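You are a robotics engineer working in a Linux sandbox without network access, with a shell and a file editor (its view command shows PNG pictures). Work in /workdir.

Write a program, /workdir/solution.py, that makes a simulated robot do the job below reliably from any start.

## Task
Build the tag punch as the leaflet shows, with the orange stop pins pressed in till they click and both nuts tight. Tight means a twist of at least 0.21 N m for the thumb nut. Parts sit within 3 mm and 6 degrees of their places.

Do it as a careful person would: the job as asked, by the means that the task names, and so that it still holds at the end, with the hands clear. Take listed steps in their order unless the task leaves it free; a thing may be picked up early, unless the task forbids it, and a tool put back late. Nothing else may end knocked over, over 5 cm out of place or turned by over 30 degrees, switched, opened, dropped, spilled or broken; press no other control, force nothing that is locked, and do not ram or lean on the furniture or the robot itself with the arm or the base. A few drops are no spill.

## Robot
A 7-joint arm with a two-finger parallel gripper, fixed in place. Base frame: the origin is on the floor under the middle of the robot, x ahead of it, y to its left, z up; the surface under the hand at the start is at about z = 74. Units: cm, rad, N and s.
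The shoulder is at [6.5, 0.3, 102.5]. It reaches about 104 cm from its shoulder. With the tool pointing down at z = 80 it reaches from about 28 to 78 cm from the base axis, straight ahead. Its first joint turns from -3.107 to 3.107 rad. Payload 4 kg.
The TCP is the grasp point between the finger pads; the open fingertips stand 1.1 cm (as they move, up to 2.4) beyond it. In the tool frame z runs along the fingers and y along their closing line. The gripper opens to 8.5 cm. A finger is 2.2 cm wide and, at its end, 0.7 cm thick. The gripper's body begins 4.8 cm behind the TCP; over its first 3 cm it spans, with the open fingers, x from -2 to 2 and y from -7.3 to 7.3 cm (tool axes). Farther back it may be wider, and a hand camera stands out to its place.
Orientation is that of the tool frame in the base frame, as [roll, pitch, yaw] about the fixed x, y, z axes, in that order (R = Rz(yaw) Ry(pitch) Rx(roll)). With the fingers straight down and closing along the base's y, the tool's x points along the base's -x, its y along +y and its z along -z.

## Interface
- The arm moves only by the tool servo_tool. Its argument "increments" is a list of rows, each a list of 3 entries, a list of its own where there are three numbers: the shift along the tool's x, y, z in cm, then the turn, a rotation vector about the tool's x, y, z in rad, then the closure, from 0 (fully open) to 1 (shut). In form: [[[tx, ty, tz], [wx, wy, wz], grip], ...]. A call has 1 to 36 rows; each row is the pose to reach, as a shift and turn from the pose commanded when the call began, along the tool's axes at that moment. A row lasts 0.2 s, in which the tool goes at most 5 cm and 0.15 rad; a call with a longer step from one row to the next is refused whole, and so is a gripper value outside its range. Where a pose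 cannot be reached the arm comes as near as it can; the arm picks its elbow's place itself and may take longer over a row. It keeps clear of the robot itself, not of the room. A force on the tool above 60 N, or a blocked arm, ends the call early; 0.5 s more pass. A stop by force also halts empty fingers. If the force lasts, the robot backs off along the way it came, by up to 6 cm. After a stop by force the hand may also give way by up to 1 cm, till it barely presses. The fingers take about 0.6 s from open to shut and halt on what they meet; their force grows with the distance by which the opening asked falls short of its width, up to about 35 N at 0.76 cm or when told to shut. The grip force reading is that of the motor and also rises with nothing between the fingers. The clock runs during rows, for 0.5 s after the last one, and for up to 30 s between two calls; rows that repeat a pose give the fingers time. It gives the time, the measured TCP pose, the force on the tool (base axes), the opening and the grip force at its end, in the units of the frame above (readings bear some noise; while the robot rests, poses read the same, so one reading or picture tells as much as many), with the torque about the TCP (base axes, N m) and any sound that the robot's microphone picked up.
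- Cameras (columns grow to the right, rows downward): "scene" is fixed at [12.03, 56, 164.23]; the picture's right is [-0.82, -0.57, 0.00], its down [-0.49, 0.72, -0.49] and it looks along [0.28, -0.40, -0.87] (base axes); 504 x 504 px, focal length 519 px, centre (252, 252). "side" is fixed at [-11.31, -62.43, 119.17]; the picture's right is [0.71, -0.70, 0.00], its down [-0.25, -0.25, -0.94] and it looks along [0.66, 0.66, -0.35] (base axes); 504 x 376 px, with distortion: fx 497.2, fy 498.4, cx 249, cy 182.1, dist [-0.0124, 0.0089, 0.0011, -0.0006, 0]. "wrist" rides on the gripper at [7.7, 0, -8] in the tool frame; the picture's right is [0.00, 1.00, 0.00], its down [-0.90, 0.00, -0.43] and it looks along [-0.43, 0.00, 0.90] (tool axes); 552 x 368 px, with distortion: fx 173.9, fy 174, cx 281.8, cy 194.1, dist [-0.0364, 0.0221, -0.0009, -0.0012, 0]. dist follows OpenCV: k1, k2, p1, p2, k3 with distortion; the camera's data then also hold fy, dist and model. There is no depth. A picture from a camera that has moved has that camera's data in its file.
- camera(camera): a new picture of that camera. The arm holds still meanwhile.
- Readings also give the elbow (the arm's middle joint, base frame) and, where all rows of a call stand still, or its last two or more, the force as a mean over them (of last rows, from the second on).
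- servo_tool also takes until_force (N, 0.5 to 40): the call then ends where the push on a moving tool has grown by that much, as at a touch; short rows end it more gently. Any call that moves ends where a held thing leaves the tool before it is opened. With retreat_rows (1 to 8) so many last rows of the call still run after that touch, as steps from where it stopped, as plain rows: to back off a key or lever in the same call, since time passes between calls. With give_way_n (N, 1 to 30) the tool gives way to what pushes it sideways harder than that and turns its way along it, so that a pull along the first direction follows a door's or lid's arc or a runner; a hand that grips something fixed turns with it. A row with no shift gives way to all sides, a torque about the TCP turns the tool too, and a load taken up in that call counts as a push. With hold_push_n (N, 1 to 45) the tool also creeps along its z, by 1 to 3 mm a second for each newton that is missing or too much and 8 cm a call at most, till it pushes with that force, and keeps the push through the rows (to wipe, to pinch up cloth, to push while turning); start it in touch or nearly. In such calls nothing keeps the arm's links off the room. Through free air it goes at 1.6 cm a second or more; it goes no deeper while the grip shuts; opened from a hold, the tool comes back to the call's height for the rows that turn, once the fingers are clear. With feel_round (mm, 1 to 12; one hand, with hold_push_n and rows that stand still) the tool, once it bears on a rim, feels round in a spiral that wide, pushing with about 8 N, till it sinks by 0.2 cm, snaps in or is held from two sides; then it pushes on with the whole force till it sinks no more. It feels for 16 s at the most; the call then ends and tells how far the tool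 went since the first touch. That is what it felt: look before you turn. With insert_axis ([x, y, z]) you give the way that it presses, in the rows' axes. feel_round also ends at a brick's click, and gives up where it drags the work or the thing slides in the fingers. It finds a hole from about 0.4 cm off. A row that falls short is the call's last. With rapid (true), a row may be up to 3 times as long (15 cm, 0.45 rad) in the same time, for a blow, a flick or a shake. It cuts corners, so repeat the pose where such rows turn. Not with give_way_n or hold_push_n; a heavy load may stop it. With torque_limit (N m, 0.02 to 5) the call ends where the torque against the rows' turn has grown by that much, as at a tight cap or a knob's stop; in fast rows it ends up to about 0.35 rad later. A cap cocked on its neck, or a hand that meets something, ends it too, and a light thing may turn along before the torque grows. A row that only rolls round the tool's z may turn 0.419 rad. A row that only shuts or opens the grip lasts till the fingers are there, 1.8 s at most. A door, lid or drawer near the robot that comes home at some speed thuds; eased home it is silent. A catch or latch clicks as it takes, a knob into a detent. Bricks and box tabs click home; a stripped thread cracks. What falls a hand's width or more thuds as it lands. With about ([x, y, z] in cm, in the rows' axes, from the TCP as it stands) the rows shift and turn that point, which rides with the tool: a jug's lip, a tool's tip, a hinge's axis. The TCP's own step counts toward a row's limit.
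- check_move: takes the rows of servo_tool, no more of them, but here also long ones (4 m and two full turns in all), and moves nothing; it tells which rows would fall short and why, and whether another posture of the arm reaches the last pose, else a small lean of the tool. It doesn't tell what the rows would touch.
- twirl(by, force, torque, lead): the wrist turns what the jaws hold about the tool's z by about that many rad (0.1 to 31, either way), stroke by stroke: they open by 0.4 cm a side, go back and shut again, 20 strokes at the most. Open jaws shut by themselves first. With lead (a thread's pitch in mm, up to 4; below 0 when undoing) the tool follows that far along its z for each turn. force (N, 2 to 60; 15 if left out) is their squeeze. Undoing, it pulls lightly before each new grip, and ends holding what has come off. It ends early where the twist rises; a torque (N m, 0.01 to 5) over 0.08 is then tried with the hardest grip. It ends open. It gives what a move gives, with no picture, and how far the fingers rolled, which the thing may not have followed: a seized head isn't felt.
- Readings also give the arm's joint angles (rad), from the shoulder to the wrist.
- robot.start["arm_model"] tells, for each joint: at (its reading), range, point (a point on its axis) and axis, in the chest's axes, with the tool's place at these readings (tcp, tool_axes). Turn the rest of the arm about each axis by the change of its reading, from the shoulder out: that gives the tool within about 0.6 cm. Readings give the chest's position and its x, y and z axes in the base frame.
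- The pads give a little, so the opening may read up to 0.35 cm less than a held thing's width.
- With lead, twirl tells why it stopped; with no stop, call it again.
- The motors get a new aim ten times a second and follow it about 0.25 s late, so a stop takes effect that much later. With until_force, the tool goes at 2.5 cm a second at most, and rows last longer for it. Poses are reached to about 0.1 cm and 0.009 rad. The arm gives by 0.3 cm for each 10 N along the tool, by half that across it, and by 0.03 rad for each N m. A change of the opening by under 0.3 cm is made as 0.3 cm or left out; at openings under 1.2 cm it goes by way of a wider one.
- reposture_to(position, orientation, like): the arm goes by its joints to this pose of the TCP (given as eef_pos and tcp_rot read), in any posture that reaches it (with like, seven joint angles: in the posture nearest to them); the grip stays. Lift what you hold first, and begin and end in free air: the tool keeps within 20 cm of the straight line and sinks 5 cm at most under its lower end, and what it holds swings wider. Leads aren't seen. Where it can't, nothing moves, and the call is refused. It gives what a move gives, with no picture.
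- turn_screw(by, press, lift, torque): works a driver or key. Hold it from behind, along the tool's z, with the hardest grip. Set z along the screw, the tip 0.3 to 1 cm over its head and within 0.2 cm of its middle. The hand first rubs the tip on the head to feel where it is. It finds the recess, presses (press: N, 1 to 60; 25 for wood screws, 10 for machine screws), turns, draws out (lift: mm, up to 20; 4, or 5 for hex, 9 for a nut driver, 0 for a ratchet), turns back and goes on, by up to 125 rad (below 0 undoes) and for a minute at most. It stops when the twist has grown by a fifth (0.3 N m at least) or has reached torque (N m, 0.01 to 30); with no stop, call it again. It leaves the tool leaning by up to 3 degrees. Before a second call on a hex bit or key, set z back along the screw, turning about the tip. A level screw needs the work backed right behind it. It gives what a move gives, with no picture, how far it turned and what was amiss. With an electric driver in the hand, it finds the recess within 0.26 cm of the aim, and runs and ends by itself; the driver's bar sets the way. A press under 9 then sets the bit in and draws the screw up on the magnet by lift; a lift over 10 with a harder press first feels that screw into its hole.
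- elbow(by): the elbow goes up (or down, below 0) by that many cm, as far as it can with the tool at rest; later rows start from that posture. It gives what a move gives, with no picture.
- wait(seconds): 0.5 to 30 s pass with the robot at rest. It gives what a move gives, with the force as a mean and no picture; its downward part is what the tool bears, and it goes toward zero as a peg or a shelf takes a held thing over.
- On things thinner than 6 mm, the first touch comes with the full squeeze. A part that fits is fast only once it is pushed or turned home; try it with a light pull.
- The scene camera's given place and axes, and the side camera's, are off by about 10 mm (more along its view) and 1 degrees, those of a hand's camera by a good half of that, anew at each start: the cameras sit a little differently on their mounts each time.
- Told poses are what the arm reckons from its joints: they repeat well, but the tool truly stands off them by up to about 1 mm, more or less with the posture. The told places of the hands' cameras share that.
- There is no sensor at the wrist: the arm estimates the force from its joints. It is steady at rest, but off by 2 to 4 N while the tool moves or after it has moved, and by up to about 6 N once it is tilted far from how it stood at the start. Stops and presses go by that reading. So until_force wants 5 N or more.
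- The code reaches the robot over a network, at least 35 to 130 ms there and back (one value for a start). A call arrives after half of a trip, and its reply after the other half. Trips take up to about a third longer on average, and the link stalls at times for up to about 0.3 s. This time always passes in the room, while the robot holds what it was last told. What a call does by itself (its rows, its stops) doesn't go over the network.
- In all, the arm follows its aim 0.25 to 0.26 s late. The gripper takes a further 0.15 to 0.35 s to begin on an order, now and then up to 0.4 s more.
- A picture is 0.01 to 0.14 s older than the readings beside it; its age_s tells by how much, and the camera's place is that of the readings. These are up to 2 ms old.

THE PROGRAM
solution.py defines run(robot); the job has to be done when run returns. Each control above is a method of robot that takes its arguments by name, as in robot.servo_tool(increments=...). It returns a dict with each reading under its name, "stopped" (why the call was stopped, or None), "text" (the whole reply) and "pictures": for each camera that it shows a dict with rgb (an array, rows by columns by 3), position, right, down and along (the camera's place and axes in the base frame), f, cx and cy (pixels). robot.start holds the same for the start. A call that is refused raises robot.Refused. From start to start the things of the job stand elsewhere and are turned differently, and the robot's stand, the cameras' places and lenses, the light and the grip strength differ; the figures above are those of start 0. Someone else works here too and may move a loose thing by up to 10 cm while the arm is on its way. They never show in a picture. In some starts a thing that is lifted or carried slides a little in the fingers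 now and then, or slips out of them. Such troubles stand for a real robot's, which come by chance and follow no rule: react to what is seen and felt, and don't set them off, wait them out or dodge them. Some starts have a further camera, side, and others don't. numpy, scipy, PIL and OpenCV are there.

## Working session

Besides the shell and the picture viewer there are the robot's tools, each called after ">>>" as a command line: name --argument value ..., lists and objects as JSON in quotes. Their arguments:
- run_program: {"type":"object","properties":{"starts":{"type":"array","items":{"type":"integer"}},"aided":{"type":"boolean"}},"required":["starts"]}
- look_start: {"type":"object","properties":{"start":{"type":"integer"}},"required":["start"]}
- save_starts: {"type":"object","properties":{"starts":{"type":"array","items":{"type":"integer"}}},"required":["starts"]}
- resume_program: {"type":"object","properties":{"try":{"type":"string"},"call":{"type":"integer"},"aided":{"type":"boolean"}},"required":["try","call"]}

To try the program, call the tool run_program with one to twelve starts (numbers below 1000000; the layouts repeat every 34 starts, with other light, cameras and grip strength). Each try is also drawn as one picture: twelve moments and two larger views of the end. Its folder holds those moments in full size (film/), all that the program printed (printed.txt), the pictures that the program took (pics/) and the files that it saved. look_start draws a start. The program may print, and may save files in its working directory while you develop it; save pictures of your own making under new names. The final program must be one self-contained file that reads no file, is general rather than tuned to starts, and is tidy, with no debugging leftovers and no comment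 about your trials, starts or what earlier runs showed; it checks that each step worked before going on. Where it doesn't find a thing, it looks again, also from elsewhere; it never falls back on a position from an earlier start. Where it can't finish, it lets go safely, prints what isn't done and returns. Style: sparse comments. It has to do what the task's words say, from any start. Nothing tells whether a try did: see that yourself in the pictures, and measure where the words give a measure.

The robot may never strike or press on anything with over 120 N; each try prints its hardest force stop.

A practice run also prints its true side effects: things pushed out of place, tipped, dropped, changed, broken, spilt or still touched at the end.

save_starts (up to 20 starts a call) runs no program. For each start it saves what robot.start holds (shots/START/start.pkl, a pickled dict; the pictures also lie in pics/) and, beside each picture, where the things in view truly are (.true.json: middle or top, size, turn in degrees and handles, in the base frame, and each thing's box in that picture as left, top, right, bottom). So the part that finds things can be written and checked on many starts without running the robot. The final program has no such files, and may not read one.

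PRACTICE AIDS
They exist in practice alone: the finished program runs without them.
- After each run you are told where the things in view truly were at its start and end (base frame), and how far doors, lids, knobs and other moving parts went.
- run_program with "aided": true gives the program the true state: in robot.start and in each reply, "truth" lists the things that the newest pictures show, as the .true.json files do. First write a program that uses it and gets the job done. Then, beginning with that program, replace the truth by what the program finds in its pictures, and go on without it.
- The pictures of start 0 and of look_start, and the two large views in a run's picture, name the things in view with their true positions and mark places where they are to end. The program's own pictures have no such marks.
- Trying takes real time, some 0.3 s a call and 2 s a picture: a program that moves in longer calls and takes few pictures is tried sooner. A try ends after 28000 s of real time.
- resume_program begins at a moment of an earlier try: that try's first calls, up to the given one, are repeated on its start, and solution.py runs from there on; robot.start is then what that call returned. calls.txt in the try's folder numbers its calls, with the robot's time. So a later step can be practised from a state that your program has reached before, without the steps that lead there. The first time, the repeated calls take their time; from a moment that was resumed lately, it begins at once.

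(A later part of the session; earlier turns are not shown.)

```bash
cd /workdir; cat src/60_job.py
```

```text
# ---------------------------------------------------------------- the job

class Job:
    def __init__(self, robot):
        self.robot = robot
        self.arm = Arm(robot)
        self.camera = Camera(robot, self.arm)
        self.bench = Bench()
        self.planner = Planner(self.arm, self.bench)
        self.todo = list(SEATS)
        self.held = None
        self.doubt = None  # the kind of part that was last not where it should be, and where that was
        self.misses = []  # the places of such doubts since a part was last fitted
        self.rolled = {}  # how far each nut has been turned
        self.views = []  # the last survey's pictures, till a part is taken
        self.surveys = 0

    # ---- getting about

    def load(self, hand=Pose()):
        return [solid.placed(hand) for solid in self.held.solids] if self.held else []

    def safe_height(self, hand):
        """The height of the TCP at which fingers and load pass over the studs."""
        return TABLE + STUD_TOP + 1.5 + hand.p[2] - lowest(self.load() + finger_solids(0), hand)

    def travel(self, goal):
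        arm, obstacles = self.arm, self.bench.obstacles()
        for extra in (0, 5, 10, 15, 20):
            up, down = (arm.shaft(pose, self.safe_height(pose) + extra) for pose in (arm.aim, goal))
            arc = arm.arc(up[-1], down[-1])
            if obstacles.least_room(arc, arm.opening, self.load(), 1.0) >= 1.0:
                break
        arrived = arm.run(up + up[-1:] + arc + down[::-1])
        self.check_hold()
        if not arrived:
            raise Setback("the arm stopped on its way", goal)

    def shift_to(self, goal):
        """Goes straight to a pose close by, or else over the top."""
        arm = self.arm
        hands = between(arm.aim, goal, 1.0)
        if (len(hands) < 13 and abs(arm.twist(goal) - arm.joints[6]) < 2
                and self.bench.obstacles().least_room(hands, arm.opening, enough=AMPLE) >= AMPLE):
            arm.move(goal)
        else:
            self.travel(goal)

    def rise(self, z):
        self.arm.run(self.arm.shaft(self.arm.aim, z))

    def straighten(self):
        """Takes the arm back to its elbow-up posture if it has strayed from it."""
        arm = self.arm
        if arm.joints[1] > -0.1 and abs(arm.joints[2]) < 0.8 and abs(arm.joints[4]) < 2.2:
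            return
        note("unwind", arm.joints)  #D
        self.rise(110)
        azimuth = arm.polar(arm.aim.p)[0]
        for azimuth, radius in ((azimuth, 42), (azimuth, 50), (0.3, 42), (0.3, 50)):
            try:
                return arm.unwind(Pose(arm.point(azimuth, radius, 110), hand_axes(azimuth)))
            except self.robot.Refused:
                continue

    # ---- looking about

    def survey(self):
        """Sweeps the table with the hand camera, each time from somewhat other places; gives close pictures of the base."""
        arm = self.arm
        self.rise(108)
        self.straighten()
        azimuths = np.radians([-45, -12, 21, 54, 87]) + (0, 0.2, -0.15)[self.surveys % 3]
        if arm.polar(arm.aim.p)[0] > 0.4:
            azimuths = azimuths[::-1]
        self.surveys += 1
        self.views = []
        for radius, lean, sweep in ((42, 0, azimuths), (56, 0.45, azimuths[::-1])):
            for azimuth in sweep:
                arm.run(arm.arc(arm.aim, Pose(arm.point(azimuth, radius, 108), hand_axes(azimuth, lean))))
                self.views.append(self.camera.look())
        first = self.bench.base is None
        self.bench.lay_out(self.views)
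        # Close pictures of the base from several sides also settle how the camera sits on the hand.
        close = self.look_round(self.bench.base.middle, 16.5)
        self.bench.refit_base(self.views + close, calibrate=first)
        note("mount", self.camera.mount.p, turn_of(self.camera.mount.R))  #D
        return close

    def look_round(self, place, height):
        """Pictures of a place from four sides."""
        arm, obstacles, views = self.arm, self.bench.obstacles(), []
        for twist in np.copysign(1, arm.joints[6]) * np.array([2.2, 0.75, -0.75, -2.2]) + (0.3, 0, -0.3)[self.surveys % 3]:
            heading = arm.polar(place)[0] + twist
            hands = [arm.drawn_in(Pose((*place[:2], TABLE + z), hand_axes(heading)).moved(-2 * flat(heading)))
                     for z in (height, 16.5, 24)]
            hand = next((hand for hand in hands if arm.reaches(hand) and obstacles.room(hand, arm.opening) > 1.5), None)
            if hand:
                self.shift_to(hand)
                views.append(self.camera.look())
        return views

    def missed(self, thing):
        """How often a part has been sought in vain just here: it may be something else that looks alike."""
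        return sum(np.linalg.norm(thing.middle - place) < 1.5 for place in self.misses)

    def round_up(self, kind):
        """Searches for the parts of a kind if one has gone astray or none is known."""
        bench, near = self.bench, self.bench.base.middle
        wanted = sum(seat.kind is kind for seat in self.todo)

        def known():
            return [thing for thing in bench.loose if thing.kind is kind]

        def lacking():
            return sum(self.missed(thing) < 2 for thing in known()) < wanted

        places = []
        if self.doubt and self.doubt[0] is kind:
            near = self.doubt[1]
            places = sorted((thing.middle for thing in known()), key=lambda place: apart(place, near)) + [near]
            bench.loose = [thing for thing in bench.loose if thing.kind is not kind]
        self.doubt = None
        if not known() and not self.views:
            self.recover()
        if known():
            return
        self.arm.jaws(8.5)
        visited = []
        for place in places + bench.leads(kind, self.views, near):
            if lacking() and len(visited) < 8 and all(apart(place, other) > 4 for other in visited):
                visited.append(place)
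                note("\n  search at", place.round(1), "#%d" % len(_tape))  #D
                views = self.look_round(place, 9)
                while len(views) > 1 and lacking() and bench.make_out(kind, views, place):
                    pass
        if not known():
            self.doubt = kind, near
            raise Setback(f"a {kind.name} is nowhere to be seen")

    # ---- taking a part

    def fetch(self, seat):
        """Takes a part for this seat. If it lies awkwardly, it or its neighbour is first set down elsewhere."""
        kind, planner = seat.kind, self.planner
        for _ in range(5):
            self.round_up(kind)
            self.straighten()
            things = sorted((thing for thing in self.bench.loose if thing.kind is kind),
                            key=lambda thing: 30 * self.missed(thing) + apart(thing.middle, self.bench.base.middle))
            for thing in things:
                grip = planner.to_seat(thing, seat)
                if grip:
                    return self.take(thing, grip)
            for thing in things + self.bench.crowding(things):
                grip = planner.to_table(thing, False) or (thing.fallen and planner.to_table(thing, True))
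                if grip:
                    self.take(thing, grip)
                    self.set_down()
                    break
            else:
                break
        self.doubt = kind, things[0].middle
        raise Setback(f"no {kind.name} lies where the fingers can take it")

    def take(self, thing, grip):
        arm, kind, width = self.arm, thing.kind, thing.kind.across(grip.hold)
        self.doubt = kind, thing.middle
        note("at", thing.pose.p.round(1), "lean %.1f/%.1f along %.1f gap %.2f twist %.1f" % (grip.hand(thing.pose).tilt, np.arcsin(grip.hold.R[0, 2]), grip.hold.inverse().at((0, 0, finger_reach(kind.width)))[0], (grip.opening - width) / 2, arm.twist(grip.hand(thing.pose))), end=" ")  #D
        arm.jaws(grip.opening)
        self.travel(arm.drawn_in(grip.hand(thing.pose).raised(9)))
        views = [self.camera.look()]
        self.bench.refit(thing, views)
        closing = grip.hand(thing.pose).R[:, 1]
        off = (1.2 + (kind.width if thing.fallen else kind.height - kind.grip)) * unit(UP - closing * closing[2])
        arm.move(grip.hand(thing.pose).moved(off), step=1.5)
        views.append(self.camera.look())
        self.bench.refit(thing, views)
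        grasp = grip.hand(thing.pose)
        arm.move(grasp.moved(off))
        if not arm.ease(grasp):
            if np.linalg.norm(arm.pose.p - grasp.p) > 0.3:
                raise Setback(f"the fingers met something on the way to the {kind.name}", grasp)
            arm.line(arm.aim.raised(0.1))
        self.bench.refit(thing, views + [self.camera.look()] * 2)
        arm.jaws(width - kind.squeeze)
        if not -0.6 < arm.opening - width < 0.25:
            arm.jaws(grip.opening)
            raise Setback(f"the fingers did not get the {kind.name}", grasp)
        x, _, z = arm.pose.local(thing.middle)
        self.held = Thing(kind, Pose((x, grip.hold.at(kind.centre)[1], z), grip.hold.R) * Pose(-kind.centre))
        self.bench.loose.remove(thing)
        self.doubt, self.views = None, []
        note("open", arm.opening, "held", (self.held.pose.p - grip.hold.p).round(2))  #D
        arm.line(arm.aim.raised(4), step=0.6)
        self.check_hold()

    def check_hold(self):
        arm = self.arm
        if not self.held:
            return
        if arm.reply["stopped"]:
            arm.read(self.robot.wait(seconds=1))
        if arm.opening < self.held.kind.across(self.held.pose) - 0.75 or arm.reply["gripper_force"] < 3:
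            kind, self.held = self.held.kind, None
            self.doubt = kind, arm.pose.p
            raise Setback(f"the {kind.name} slipped out of the fingers")

    def measure_hold(self, view):
        """Corrects the held part's pose in the hand; it may have slid or swung between the pads."""
        kind, before = self.held.kind, self.held.pose
        others, expected = self.bench.screens(view.hand.p), view.hand * before
        pose, support = fit(kind, expected, [view], [0.15, 0.15, 0.005, 0.02, 0.02, 0.02], others, pivot=kind.centre)
        slack = [0.04, 0.1, 0.3, 0.02, 0.1, 0.02]
        slid = max((fit(kind, guess, [view], slack, others, reaches, kind.centre) for guess, reaches in
                    ((align(kind, expected, [view], (0, 0, 0.9), others), (2, 1.5, 1.5)), (expected, WIDE))),
                   key=lambda entry: entry[1])
        note("hold[%.2f %s %s | %.2f %s %.2f]" % (support, expected.local(pose.p).round(2), turn_of(expected.R.T @ pose.R).round(3), slid[1], expected.local(slid[0].p).round(2), turn_of(expected.R.T @ slid[0].R)[1]), end=" ")  #D
        if slid[1] > max(support + 0.2, 0.6):
            pose = slid[0]
            note("SLID", end=" ")  #D
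        elif kind.round and not (kind is PUNCH and angle_between(pose, expected) > 0.03):
            pose = Pose(pose.p, expected.R)
        self.held.pose = view.hand.inverse() * pose
        snap(view, kind, view.hand * self.held.pose, others)  #D

    def set_down(self):
        """Sets the held part down on a bare place, upright if the hold allows."""
        arm, kind = self.arm, self.held.kind
        pose = (self.planner.way_down(kind, self.held.pose, arm.pose.p)
                or (kind.round and self.planner.way_down(kind, self.held.pose, arm.pose.p, lying=True)))
        if not pose:
            raise Setback(f"there is no place to set the {kind.name} down")
        note("\n  set down at", pose.p.round(1), "tilt %.1f twist %.1f" % (pose.tilt, arm.twist(pose * self.held.pose.inverse())), end=" ")  #D
        self.travel((pose * self.held.pose.inverse()).raised(4))
        if pose.tilt < 0.1:
            self.measure_hold(self.camera.look())
        hand = pose * self.held.pose.inverse()
        arm.move(hand.raised(1.2), step=1)
        self.lower_and_open(hand.p[2] - 1)
        if pose.tilt < 0.1:
            self.bench.loose.append(Thing(kind, pose))
        else:
            place = pose.at(kind.centre)
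            arm.jaws(8.5)
            if not self.bench.make_out(kind, self.look_round(place, 9), place):
                self.doubt = kind, place

    def lower_and_open(self, floor):
        arm = self.arm
        idle = arm.force[2]
        arm.ease(arm.aim.raised(min(floor + 1.4 - arm.aim.p[2], -0.1)))
        while arm.force[2] - idle < 4.5 and arm.aim.p[2] > floor:
            if not arm.line(arm.aim.raised(-0.15), touching=True):
                break
        note("down %.2f F%s" % (arm.pose.p[2] - floor - 1, arm.force.round()))  #D
        self.check_hold()
        self.release()

    def release(self):
        arm = self.arm
        arm.relax()
        arm.jaws(self.held.kind.across(self.held.pose) + 0.8)
        self.held = None
        arm.move(arm.aim.raised(2.5), step=0.8)

    # ---- fitting it

    def place(self, seat):
        arm, bench, kind = self.arm, self.bench, seat.kind
        arm.clicked = False
        spin = self.planner.way_in(seat, self.held.pose, kind.width + 0.8)
        if spin is None:
            raise Setback(f"there is no room to bring the {kind.name} in")

        def hand(z):
            return bench.base.pose * seat.pose(z, spin) * self.held.pose.inverse()

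        note("  spin %.2f twist %.1f" % (spin, arm.twist(hand(0))), end=" ")  #D
        over = seat.gates[0] + 3.5 if seat.gates[0] == BASE_TOP else STUD_TOP + 1.5
        ready = hand(over)
        if seat.gates[0] > BASE_TOP:
            obstacles, side = bench.obstacles(), bench.base.pose.R[:, 1]
            sides = sorted((side, -side), key=lambda way: way @ ready.R[:, 0])
            ready = next((pose for pose in (ready.moved(7 * way) for way in sides)
                          if arm.reaches(pose) and obstacles.room(pose, arm.opening, self.load()) > 1.0), ready)
        self.travel(arm.drawn_in(ready))
        view = self.camera.look()
        self.measure_hold(view)
        bench.refit_base([view], self.load(view.hand))
        arm.move(arm.drawn_in(hand(over)))
        arm.move(hand(seat.gates[0] + 0.6), step=1.2, rest=1)
        if seat.gates[0] == BASE_TOP:
            view = self.camera.look()
            bench.refit_base([view], self.load(view.hand))
        stops = [gate + 0.3 for gate in seat.gates[1:]] + [seat.z + seat.drop]
        for gate, stop in zip(seat.gates, stops):
            self.thread(seat, hand, gate, stop)
        self.release()
        if not bench.filled(seat, [self.camera.look()]):
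            self.doubt = kind, arm.pose.p
            raise Setback(f"the {kind.name} is not seen in its seat")

    def thread(self, seat, hand, gate, stop):
        """Pecks about till the held part passes the height gate, then lowers it to stop."""
        arm, kind = self.arm, seat.kind

        def depth():
            return gate - self.bench.base.pose.local((arm.pose * self.held.pose).p)[2]

        for k in range(12):
            offset = 0.6 * seat.catch * np.sqrt(k) * flat(2.4 * k)
            arm.line(hand(gate + 0.3).moved(offset), step=0.3, rest=1)
            arm.line(hand(gate - 0.3).moved(offset), step=0.15, touching=True)
            if kind is PIN:
                arm.press(hand(gate).p + offset, min(24, 0.6 * arm.reply["gripper_force"]), hand(stop).p[2])
            self.check_hold()
            note("(%.1f %.1f %.1f F%.0f)" % (*(10 * (hand(gate) * self.held.pose).local((arm.pose * self.held.pose).p)), arm.force[2]), end="")  #D
            if kind is PIN:
                if arm.clicked or depth() > 0.22:
                    return
            elif depth() > 0.13:
                arrived = arm.ease(hand(stop).moved(offset), limit=10, step=0.3 if gate - stop < 1.5 else 0.5)
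                note("->%.2f F%s" % (gate - depth(), arm.force.round()), end=" ")  #D
                if arrived or (depth() > 0.6 and gate == seat.gates[-1] and kind is not BUTTON):
                    return
                if depth() > 0.6:
                    break
            arm.line(hand(gate + 0.3).moved(offset), step=0.3, touching=True)
        raise Setback(f"the {kind.name} did not go in")

    def over_seat(self, seat, z, opening):
        """The upright hand with its fingertips at the height z over a seat."""
        hold = Pose((z - seat.z - seat.drop + finger_reach(opening)) * UP, hand_axes(0)).inverse()
        spin = self.planner.way_in(seat, hold, opening + 0.8)
        if spin is None:
            raise Setback(f"there is no room over the {seat.kind.name}")
        return self.bench.base.pose * seat.pose(seat.z + seat.drop, spin) * hold.inverse()

    def finish(self, seat):
        """Books a part that is seen in its seat; a pin that has not clicked yet is pressed home first."""
        if seat.kind is PIN and not self.arm.clicked:
            self.press_home(seat)
        self.doubt, self.arm.clicked = None, False
        self.todo.remove(seat)
        self.bench.fitted.append(Thing(seat.kind, seat.pose(seat.z)))

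    def press_home(self, seat):
        """Presses a pin with the shut fingertips till it clicks."""
        arm = self.arm
        home = self.over_seat(seat, seat.z + PIN.height, 0)
        arm.move(arm.aim.raised(1))
        arm.jaws(0)
        self.shift_to(home.raised(1.5))
        for _ in range(3):
            arm.move(home.raised(0.8), step=0.4, rest=1)
            arm.press(home.p, 46, home.p[2] - 0.3)
            done = arm.clicked or arm.pose.p[2] < home.p[2] + 0.12
            arm.line(home.raised(2), step=0.5)
            if done:
                return
        raise Setback("the stop pin did not click")

    # ---- the nuts

    def turn_nut(self, seat):
        """Gives a nut up to two turns; tells whether it was tight already."""
        arm, rolled = self.arm, self.rolled.get(seat, 0.0)
        self.straighten()
        arm.jaws(NUT.width + 1.0)
        z = max(NUT_TIGHT, seat.z - rolled * LEAD / (2 * np.pi))
        self.shift_to(self.over_seat(seat, z + NUT.grip, NUT.width).raised(2.5))
        view = self.camera.look()
        self.bench.refit_base([view])
        seen = self.bench.sighted(seat, [view], z)
        grasp = self.over_seat(seat, z + NUT.grip, NUT.width)
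        arm.move(grasp.raised(2.5), rest=1)
        if not arm.ease(grasp):
            raise Setback("the fingers met something on the way to the thumb nut", grasp)
        turned, tight = arm.twirl(12)
        self.rolled[seat] = rolled + turned
        note("twirl(%.1f z%.2f %s)" % (rolled + turned, arm.pose.p[2] - grasp.p[2] + z, arm.reply["stopped"]), np.round(arm.joints, 1))  #D
        if tight and rolled + turned < 22 and seen and seen > NUT_TIGHT + 0.3:
            self.rolled[seat] = max(0.0, rolled + turned - arm.twirl(-4)[0])
            tight = False
        arm.jaws(NUT.width + 1.0)
        arm.move(arm.aim.raised(3.5), step=0.8)
        return tight and turned < 1.5

    def tighten(self):
        """Turns the nuts by turns, so that the head plate stays level, till neither gives any more."""
        firm = 0
        for seat in SEATS[-2:] * 9:
            firm = firm + 1 if self.turn_nut(seat) else 0
            if firm == 2:
                return
        raise Setback("the thumb nuts do not come tight")

    # ---- keeping on

    def withdraw(self):
        """Lifts the hand clear. A part that sticks on the way is left where it is."""
        arm = self.arm
        arm.aim = arm.pose
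        top = self.safe_height(arm.pose)
        if self.held and apart(arm.pose.p, self.bench.base.middle) < 12 and arm.pose.p[2] < top - 1:
            if not arm.ease(arm.aim.raised(top - 1 - arm.aim.p[2]), limit=12) and arm.pose.p[2] < top - 2:
                self.doubt = self.held.kind, arm.pose.p
                self.release()
        self.rise(top)
        self.check_hold()

    def recover(self):
        """Gets the hand clear and finds everything anew. A part that got away may have dropped into its seat."""
        self.withdraw()
        if self.held:
            self.set_down()
        close, self.arm.clicked = self.survey(), False
        if self.doubt:
            for seat in [seat for seat in self.todo if seat.kind is self.doubt[0]]:
                if self.bench.filled(seat, close):
                    self.finish(seat)
        self.bench.take_stock(self.views, [seat.kind for seat in self.todo])

    def build(self):
        """Fits the parts in order and tightens the nuts; gives what is not done."""
        troubled, failures = True, 0
        while failures < 10:
            try:
                if troubled:
                    note("\nrecover t%.0f #%d" % (self.arm.reply["t"], len(_tape)), end=" ")  #D
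                    self.recover()
                    troubled = False
                note("\n%s t%.0f #%d" % (self.todo[0].kind.name if self.todo else "tighten", self.arm.reply["t"], len(_tape)), end=" ")  #D
                if not self.todo:
                    self.tighten()
                    return []
                seat = self.todo[0]
                self.fetch(seat)
                self.place(seat)
                self.finish(seat)
                failures, self.misses, self.planner.shunned = 0, [], []
            except (Setback, self.robot.Refused) as setback:
                print(f"Setback: {setback}.")
                note("\n  SETBACK #%d" % len(_tape), setback, extra(self.arm.reply))  #D
                troubled, failures = True, failures + (1 if self.todo else 3)
                self.misses += [self.doubt[1]] if self.doubt else []
                self.planner.shunned += filter(None, [getattr(setback, "hand", None)])
        return [seat.kind.name for seat in self.todo] + ["tightening the nuts"]

    def leave(self):
        try:
            if self.held:
                self.lower_and_open(TABLE)
        except Setback as setback:
            print(f"Setback: {setback}.")
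        self.rise(104)


def run(robot):
    job = Job(robot)
    undone = job.build()
    job.leave()
    print("Not done: " + ", ".join(undone) if undone else "The tag punch is built.")
```

```bash
cd /workdir; cat src/30_vision.py src/40_plan.py
```

```text
# ---------------------------------------------------------------- pictures

class Camera:
    """The hand camera; mount is how it really sits, against its told place."""

    def __init__(self, robot, arm):
        self.robot, self.arm = robot, arm
        self.mount = Pose()
        self.hands = []

    @property
    def to_hand(self):
        """The hand as seen from the camera's told place: a mean, since each pose reading bears some noise."""
        return Pose(np.mean([hand.p for hand in self.hands], 0), squared(np.mean([hand.R for hand in self.hands], 0)))

    def look(self):
        picture = self.robot.camera(camera="wrist")["pictures"]["wrist"]
        self.hands.append(told_place(picture).inverse() * self.arm.pose)
        return View(picture, self, self.arm.opening)


def squared(matrix):
    u, _, vt = np.linalg.svd(matrix)
    return u @ vt


def told_place(picture):
    return Pose(picture["position"], squared(np.array([picture["right"], picture["down"], picture["along"]]).T))


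class View:
    def __init__(self, picture, camera, opening):
        self.camera = camera
        # Blur mixes light, not pixel values, so edges are found in linear light.
        self.light = cv2.GaussianBlur((np.asarray(picture["rgb"], np.float32) / 255) ** 2.2, (0, 0), 0.5)
        self.image = 255 * self.light ** (1 / 2.2)
        self.told = told_place(picture)
        self.hand = self.told * camera.to_hand
        self.fingers = [solid.placed(self.hand) for solid in finger_solids(opening)]
        self.focus = np.array([picture["f"], picture.get("fy", picture["f"])])
        self.centre = np.array([picture["cx"], picture["cy"]]) - 0.5
        self.dist = np.array(picture.get("dist", np.zeros(5)), float)

    @property
    def eye(self):
        return self.told * self.camera.mount

    @cached_property
    def colours(self):
        return colour_layers(self.light)

    def pixels(self, local):
        depth = np.maximum(local[..., 2], 1e-3)
        x, y = np.clip(local[..., 0] / depth, -3, 3), np.clip(local[..., 1] / depth, -3, 3)
        k1, k2, p1, p2 = self.dist[:4]
        r = x * x + y * y
        bulge = 1 + k1 * r + k2 * r * r
        return np.stack([x * bulge + 2 * p1 * x * y + p2 * (r + 2 * x * x),
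                         y * bulge + p1 * (r + 2 * y * y) + 2 * p2 * x * y], -1) * self.focus + self.centre

    def project(self, points):
        return self.pixels(self.eye.local(points))

    def inside(self, pixels, border=2):
        return ((pixels > border) & (pixels < np.array(self.image.shape[1::-1]) - 1 - border)).all(-1)

    def sample(self, pixels, layer=None, smooth=cv2.INTER_LINEAR):
        return cv2.remap(self.image if layer is None else layer, pixels.astype(np.float32), None, smooth)

    def clear_of(self, solids, covers=()):
        """A layer that is 1 where neither the fingers nor these solids show; the covers may hide them."""
        height, width = self.image.shape[:2]
        pixels = np.stack(np.meshgrid(np.arange(1.5, width, 4), np.arange(1.5, height, 4)), -1)
        rays = np.dstack([(pixels - self.centre) / self.focus, np.ones(pixels.shape[:2])])
        ends = self.eye.at(200 * rays).reshape(-1, 3)
        clear = free_way(ends, self.eye.p, self.fingers + list(solids), 0.3) >= free_way(ends, self.eye.p, covers, 0)
        clear = cv2.resize(clear.reshape(pixels.shape[:2]).astype(np.float32), (width, height))
        return cv2.erode((clear > 0.9).astype(np.float32), np.ones((5, 5)))

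    def edges(self, kind, pose, others):
        """The visible edge points of a part, and their normals in the picture."""
        if kind is PUNCH and pose.tilt > 1:
            kind, pose = GLINT, pose.raised(0.16)
        eye = self.eye.p
        points, tangents = kind.edges(pose.local(eye))
        points, tangents = pose.at(points), tangents @ pose.R.T
        pixels = self.project(points)
        shown = self.inside(pixels, 5) & ~hidden(points, eye, self.fingers, 0.1) & ~hidden(points, eye, others, -0.02)
        along = unit(self.project(points + 0.01 * tangents) - pixels)
        return points[shown], (along[:, ::-1] * (1, -1))[shown]

    def nearest_edges(self, pixels, normals, reach):
        """Offsets along the normals to the best edge within reach, and its contrast."""
        steps = np.arange(-reach - 1, reach + 1.01, 0.25)
        profile = self.sample(pixels[:, None] + steps[:, None] * normals[:, None], self.light, cv2.INTER_CUBIC)
        profile *= 116 / (np.abs(profile).mean(1, keepdims=True) + 0.004) ** 0.55
        slope = np.linalg.norm(profile[:, 4:] - profile[:, :-4], axis=2)
        before, here, after, offsets = slope[:, :-4], slope[:, 2:-2], slope[:, 4:], steps[4:-4]
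        peaks = here * (here >= slope[:, 1:-3]) * (here >= slope[:, 3:-1])
        best = np.arange(len(pixels)), np.argmax(np.sqrt(peaks) * np.exp(-0.5 * (offsets / reach) ** 2), 1)
        bend = np.minimum(before[best] - 2 * here[best] + after[best], -1e-6)
        return offsets[best[1]] + 0.5 * np.clip(0.5 * (before[best] - after[best]) / bend, -1, 1), peaks[best]


def nudged(pose, step):
    return pose * Pose(step[:3], turn(step[3:6]))


def align(kind, pose, views, spans, others=()):
    """Shifts a part, by up to these spans, to where its edges match the pictures best."""
    steps = [np.linspace(-span, span, 2 * int(span / 0.1) + 1) for span in spans]
    shifts = np.stack(np.meshgrid(*steps), -1).reshape(-1, 3)
    score = np.zeros(len(shifts))
    for view in views:
        points, normals = view.edges(kind, pose, others)
        if len(points):
            pixels = view.project(points + shifts[:, None])
            slope = np.linalg.norm(view.sample(pixels + 0.7 * normals) - view.sample(pixels - 0.7 * normals), axis=2)
            score += np.sqrt(np.minimum(slope, 60)).sum(1)
    return pose.moved(shifts[np.argmax(score)])


def likeness(kind, pose, views, others):
    """The share of the part's body that shows its colour."""
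    points = pose.at(kind.centre + 0.7 * (kind.body.skin(0.8) - kind.centre))
    shades = []
    for view in views:
        pixels = view.project(points)
        shown = view.inside(pixels) & ~hidden(points, view.eye.p, view.fingers + others, -0.02)
        shades += list(view.sample(pixels[None], view.colours[kind.colour])[0, shown])
    return float(np.mean(shades)) if shades else 0.0


def fit(kind, pose, views, slack, others=(), reaches=(3, 2, 1.5, 1.5), pivot=(0, 0, 0), calibrate=False):
    """Fits a part's edges to the pictures. slack is how far it may shift and turn about pivot, on its own axes.

    Gives the pose and the share of its edges that the pictures bear out."""
    camera, hinge = views[0].camera, Pose(pivot)
    scale = np.r_[slack, [1.0] * 3 + [0.03] * 3 if calibrate else []]
    start, mount, state, support = pose * hinge, camera.mount, np.zeros(len(scale)), 0.0

    def poses(x):
        x = x * scale
        return nudged(start, x) * hinge.inverse(), nudged(mount, x[6:]) if calibrate else mount

    for reach in reaches:
        pose, camera.mount = poses(state)
        varied = [poses(state + 1e-3 * axis) for axis in np.eye(len(scale))]
        rows = []
        for view in views:
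            points, normals = view.edges(kind, pose, others)
            if len(points):
                pixels, own = view.project(points), pose.local(points)
                slopes = [((view.pixels((view.told * m).local(p.at(own))) - pixels) * normals).sum(1) / 1e-3
                          for p, m in varied]
                rows.append(np.column_stack([*view.nearest_edges(pixels, normals, reach), *slopes]))
        if sum(map(len, rows)) < 8:
            return pose, 0.0
        rows = np.vstack(rows)
        offsets, contrast, slopes = rows[:, 0], rows[:, 1], rows[:, 2:]
        step = np.zeros(len(scale))
        for _ in range(6):
            miss = offsets - slopes @ step
            weight = np.clip((contrast - 5) / 25, 0, 1) / (1 + (miss / (reach / 5)) ** 2) / 0.4 ** 2
            step = np.linalg.solve(slopes.T * weight @ slopes + np.eye(len(scale)), slopes.T * weight @ offsets - state)
        state = state + step
        support = float(np.mean((np.abs(offsets - slopes @ step) < 0.7) & (contrast > 9)))
    pose, camera.mount = poses(state)
    return pose, support


# ---------------------------------------------------------------- finding things by colour

HUES = {"green": (195, 250, 0.04), "yellow": (262, 298, 0.08), "wood": (298, 323, 0.07),
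        "orange": (318, 345, 0.11), "red": (343, 375, 0.14), "blue": (100, 165, 0.10)}


def ramp(value, low, high):
    return np.clip((value - low) / (high - low), 0, 1)


def colour_layers(light):
    """How much each pixel is of each colour. The green table top serves as the reference."""
    red, green, blue = light.transpose(2, 0, 1)
    mat = (green > 1.35 * red) & (green > 1.2 * blue) & (green > 0.04)
    reference = np.median(light[mat], 0) if mat.mean() > 0.01 else np.array([0.16, 0.3, 0.19])
    red, green, blue = (((light + 0.002) / reference * (0.52, 1, 0.63)) ** (1 / 2.2)).transpose(2, 0, 1)
    total = red + green + blue
    a, b = (red - green) / total, (blue - green) / total
    hue, strength = np.degrees(np.arctan2(b, a)), np.hypot(a, b)
    layers = {name: ((hue - low) % 360 < high - low) * ramp(strength, 0.7 * least, 1.3 * least)
              for name, (low, high, least) in HUES.items()}
    layers["grey"] = ramp(strength, 0.075, 0.04) * ramp(total, 1.8, 2.3)
    layers["other"] = 1 - layers["green"]
    layers["timber"] = layers["wood"] + 0.5 * layers["yellow"]
    layers["white"] = ramp(strength, 0.06, 0.04) * ramp(total, 2.6, 3.2)
    layers["black"] = ramp(strength, 0.2, 0.14) * ramp(total + 5 * np.minimum(strength, 0.08), 2.45, 1.85)
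    return {name: layer.astype(np.float32) for name, layer in layers.items()}


class Plan:
    """Pictures laid over one another, as maps of a level above the table."""

    def __init__(self, views, middle, span, step, screens=(), covers=()):
        self.step = step
        steps = np.arange(-span, span, step)
        self.cells = np.stack(np.meshgrid(middle[0] + steps, middle[1] + steps, [TABLE]), -1)[:, :, 0]
        self.views = [(view, view.clear_of(screens, covers)) for view in views]

    def layer(self, colour, height):
        """The share of the pictures that show this colour at each place, and the places that are seen at all."""
        total, weights = np.zeros((2, *self.cells.shape[:2]), np.float32)
        coarse = cv2.resize(self.cells, None, fx=0.25, fy=0.25) + height * UP
        for view, clear in self.views:
            sight = view.eye.p - coarse
            sharp = (sight[..., 2] / np.linalg.norm(sight, axis=2) ** 2) ** 2
            pixels, sharp = (cv2.resize(x.astype(np.float32), total.shape[::-1]) for x in (view.project(coarse), sharp))
            weight = view.sample(pixels, clear) * sharp
            total += weight * view.sample(pixels, view.colours[colour])
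            weights += weight
        return total / np.maximum(weights, 1e-9), (weights > 1e-6).astype(np.float32)

    def stencil(self, solids, reach):
        """The distance of nearby cells from the outline of these solids, seen from above."""
        n = int(reach / self.step)
        grid = np.stack(np.meshgrid(*[np.arange(-n, n + 1) * self.step] * 2, [0.0]), -1)[:, :, 0]
        return np.min([solid.distance(grid + solid.frame.p[2] * UP) for solid in solids], 0)

    def table(self):
        """The outline of the green top. Things on it may cut it into pieces, so gaps are bridged."""
        green = cv2.morphologyEx((self.layer("green", 0)[0] > 0.5).astype(np.uint8), cv2.MORPH_OPEN, np.ones((5, 5)))
        green = cv2.morphologyEx(green, cv2.MORPH_CLOSE, np.ones((31, 31)))
        count, labels, stats, _ = cv2.connectedComponentsWithStats(green)
        if count < 2:
            raise Setback("the table is not in view")
        return cv2.convexHull(self.cells[labels == 1 + np.argmax(stats[1:, cv2.CC_STAT_AREA])][:, :2].astype(np.float32))

    def mask(self, outline):
        out = np.zeros(self.cells.shape[:2], np.uint8)
        cv2.fillConvexPoly(out, np.round((outline - self.cells[0, 0, :2]) / self.step).astype(np.int32), 1)
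        return cv2.dilate(out, np.ones((int(1.5 / self.step) | 1,) * 2)) > 0

    def bare_places(self, outline):
        """Places on the table, each with its distance from the nearest thing or edge."""
        green = cv2.blur(self.layer("green", 0.3)[0], (3, 3))
        free = cv2.distanceTransform(((green > 0.6) & self.mask(outline)).astype(np.uint8), cv2.DIST_L2, 5) * self.step
        return [(place, room) for place, room in zip(self.cells[::8, ::8].reshape(-1, 3), free[::8, ::8].ravel()) if room > 4]

    def under(self, things, margin):
        out = np.zeros(self.cells.shape[:2], bool)
        for thing in things:
            for solid in thing.solids if thing.kind is not LEAFLET else ():
                column, row = (solid.frame.p - self.cells[0, 0])[:2] / self.step
                n = (np.linalg.norm(solid.half) + margin) / self.step + 2
                near = np.s_[max(int(row - n), 0):max(int(row + n), 0), max(int(column - n), 0):max(int(column + n), 0)]
                out[near] |= solid.distance(self.cells[near] + (solid.frame.p[2] - TABLE) * UP) < margin
        return out

    def match(self, kind, rest):
        """Scores each place for a part that lies like rest, at its best yaw: its colour inside the outline, none around."""
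        lying = rest.tilt > 1
        colour, seen = self.layer(kind.colour, rest.at(kind.centre)[2] + (0 if kind.plain or lying else kind.body.half[2]))
        colour += 0.5 * (1 - seen)
        best, yaws = np.full(colour.shape, -1.0), np.zeros(colour.shape)
        for yaw in np.arange(0, 2 * np.pi, 0.13) if lying else [0.0] if kind.round else np.arange(0, np.pi, 0.065):
            solids = [solid.placed(level((0, 0, 0), yaw) * rest) for solid in kind.solids]
            gap = self.stencil(solids, kind.body.half[0] + kind.body.half[1] + (3 if kind.round else 1))
            inside, around = gap < 0, (gap > 0.25) & (gap < 1.1)
            score = cv2.filter2D(colour, -1, (inside / inside.sum() - around / around.sum()).astype(np.float32))
            yaws[score > best] = yaw
            best = np.maximum(best, score)
        return best, yaws

    def peaks(self, kind, rest, allowed, count):
        """The best matching poses among the allowed places, with their scores."""
        score, yaws = self.match(kind, rest)
        score, found = np.where(allowed, score, -1), []
        for _ in range(count):
            at = np.unravel_index(np.argmax(score), score.shape)
            pose = level(self.cells[at], yaws[at]) * rest
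            found.append((float(score[at]), pose))
            score[self.under([Thing(kind, pose)], kind.width / 2 + 0.5)] = -1
        return found

    def patches(self, kind, low, high, count):
        """Where patches of a part's colour and size are, the clearest first. The masks say where to look."""
        rests = [Pose(z * UP) for z in np.arange(0, 13.6, 0.5 if kind.round else 1.0)]
        if kind is PUNCH:
            rests = [Pose(z * UP) for z in np.arange(-3, 7.6, 0.5)]
            rests += [kind.lying().moved((1.9, 0, z)) for z in (0, 0.6, 1.2, 2.2, 4.4, 7.8)]
        found = []
        for rest in rests:
            allowed = low if rest.at(kind.centre)[2] < 6.3 else high
            if allowed.any():
                found += self.peaks(kind, rest, allowed, count)
        kept = []
        for score, pose in sorted(found, key=lambda entry: -entry[0] - 0.15 * entry[1].tilt):
            if score > 0.12 and all(apart(pose.at(kind.centre), other.at(kind.centre)) > 0.6 * kind.width for _, other in kept):
                kept.append((score, pose))
        return kept[:count]

    def leaflets(self):
        """Likely poses of the white card that leans back from a line on the table."""
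        slope = Pose(R=turn([1.05, 0, 0]))
        rows = [(y, self.layer("white", slope.at((0, y, 0))[2])[0]) for y in (0.8, 8, 16, 24)]
        rows.append((-1.5, self.layer("other", 0)[0]))
        n, across = int(30 / self.step), np.arange(-24.5, 25)
        found = []
        for yaw in np.arange(0, 2 * np.pi, 0.06):
            score = 0
            for y, layer in rows:
                kernel = np.zeros((2 * n + 1, 2 * n + 1), np.float32)
                points = level((0, 0, 0), yaw).at([(x, y * (0.5 if y > 0 else 1), 0) for x in across])
                column, row = np.round(points[:, :2] / self.step).astype(int).T + n
                np.add.at(kernel, (row, column), np.where(np.abs(across) < 21, 1 / 42, -1 / 8) if y > 0 else -2 / 50)
                score += cv2.filter2D(layer, -1, kernel, borderType=cv2.BORDER_CONSTANT)
            at = np.unravel_index(np.argmax(score), score.shape)
            found.append((score[at], level(self.cells[at] + 0.5 * UP, yaw) * slope))
        return [pose for _, pose in sorted(found, key=lambda entry: -entry[0])[:12]]
```

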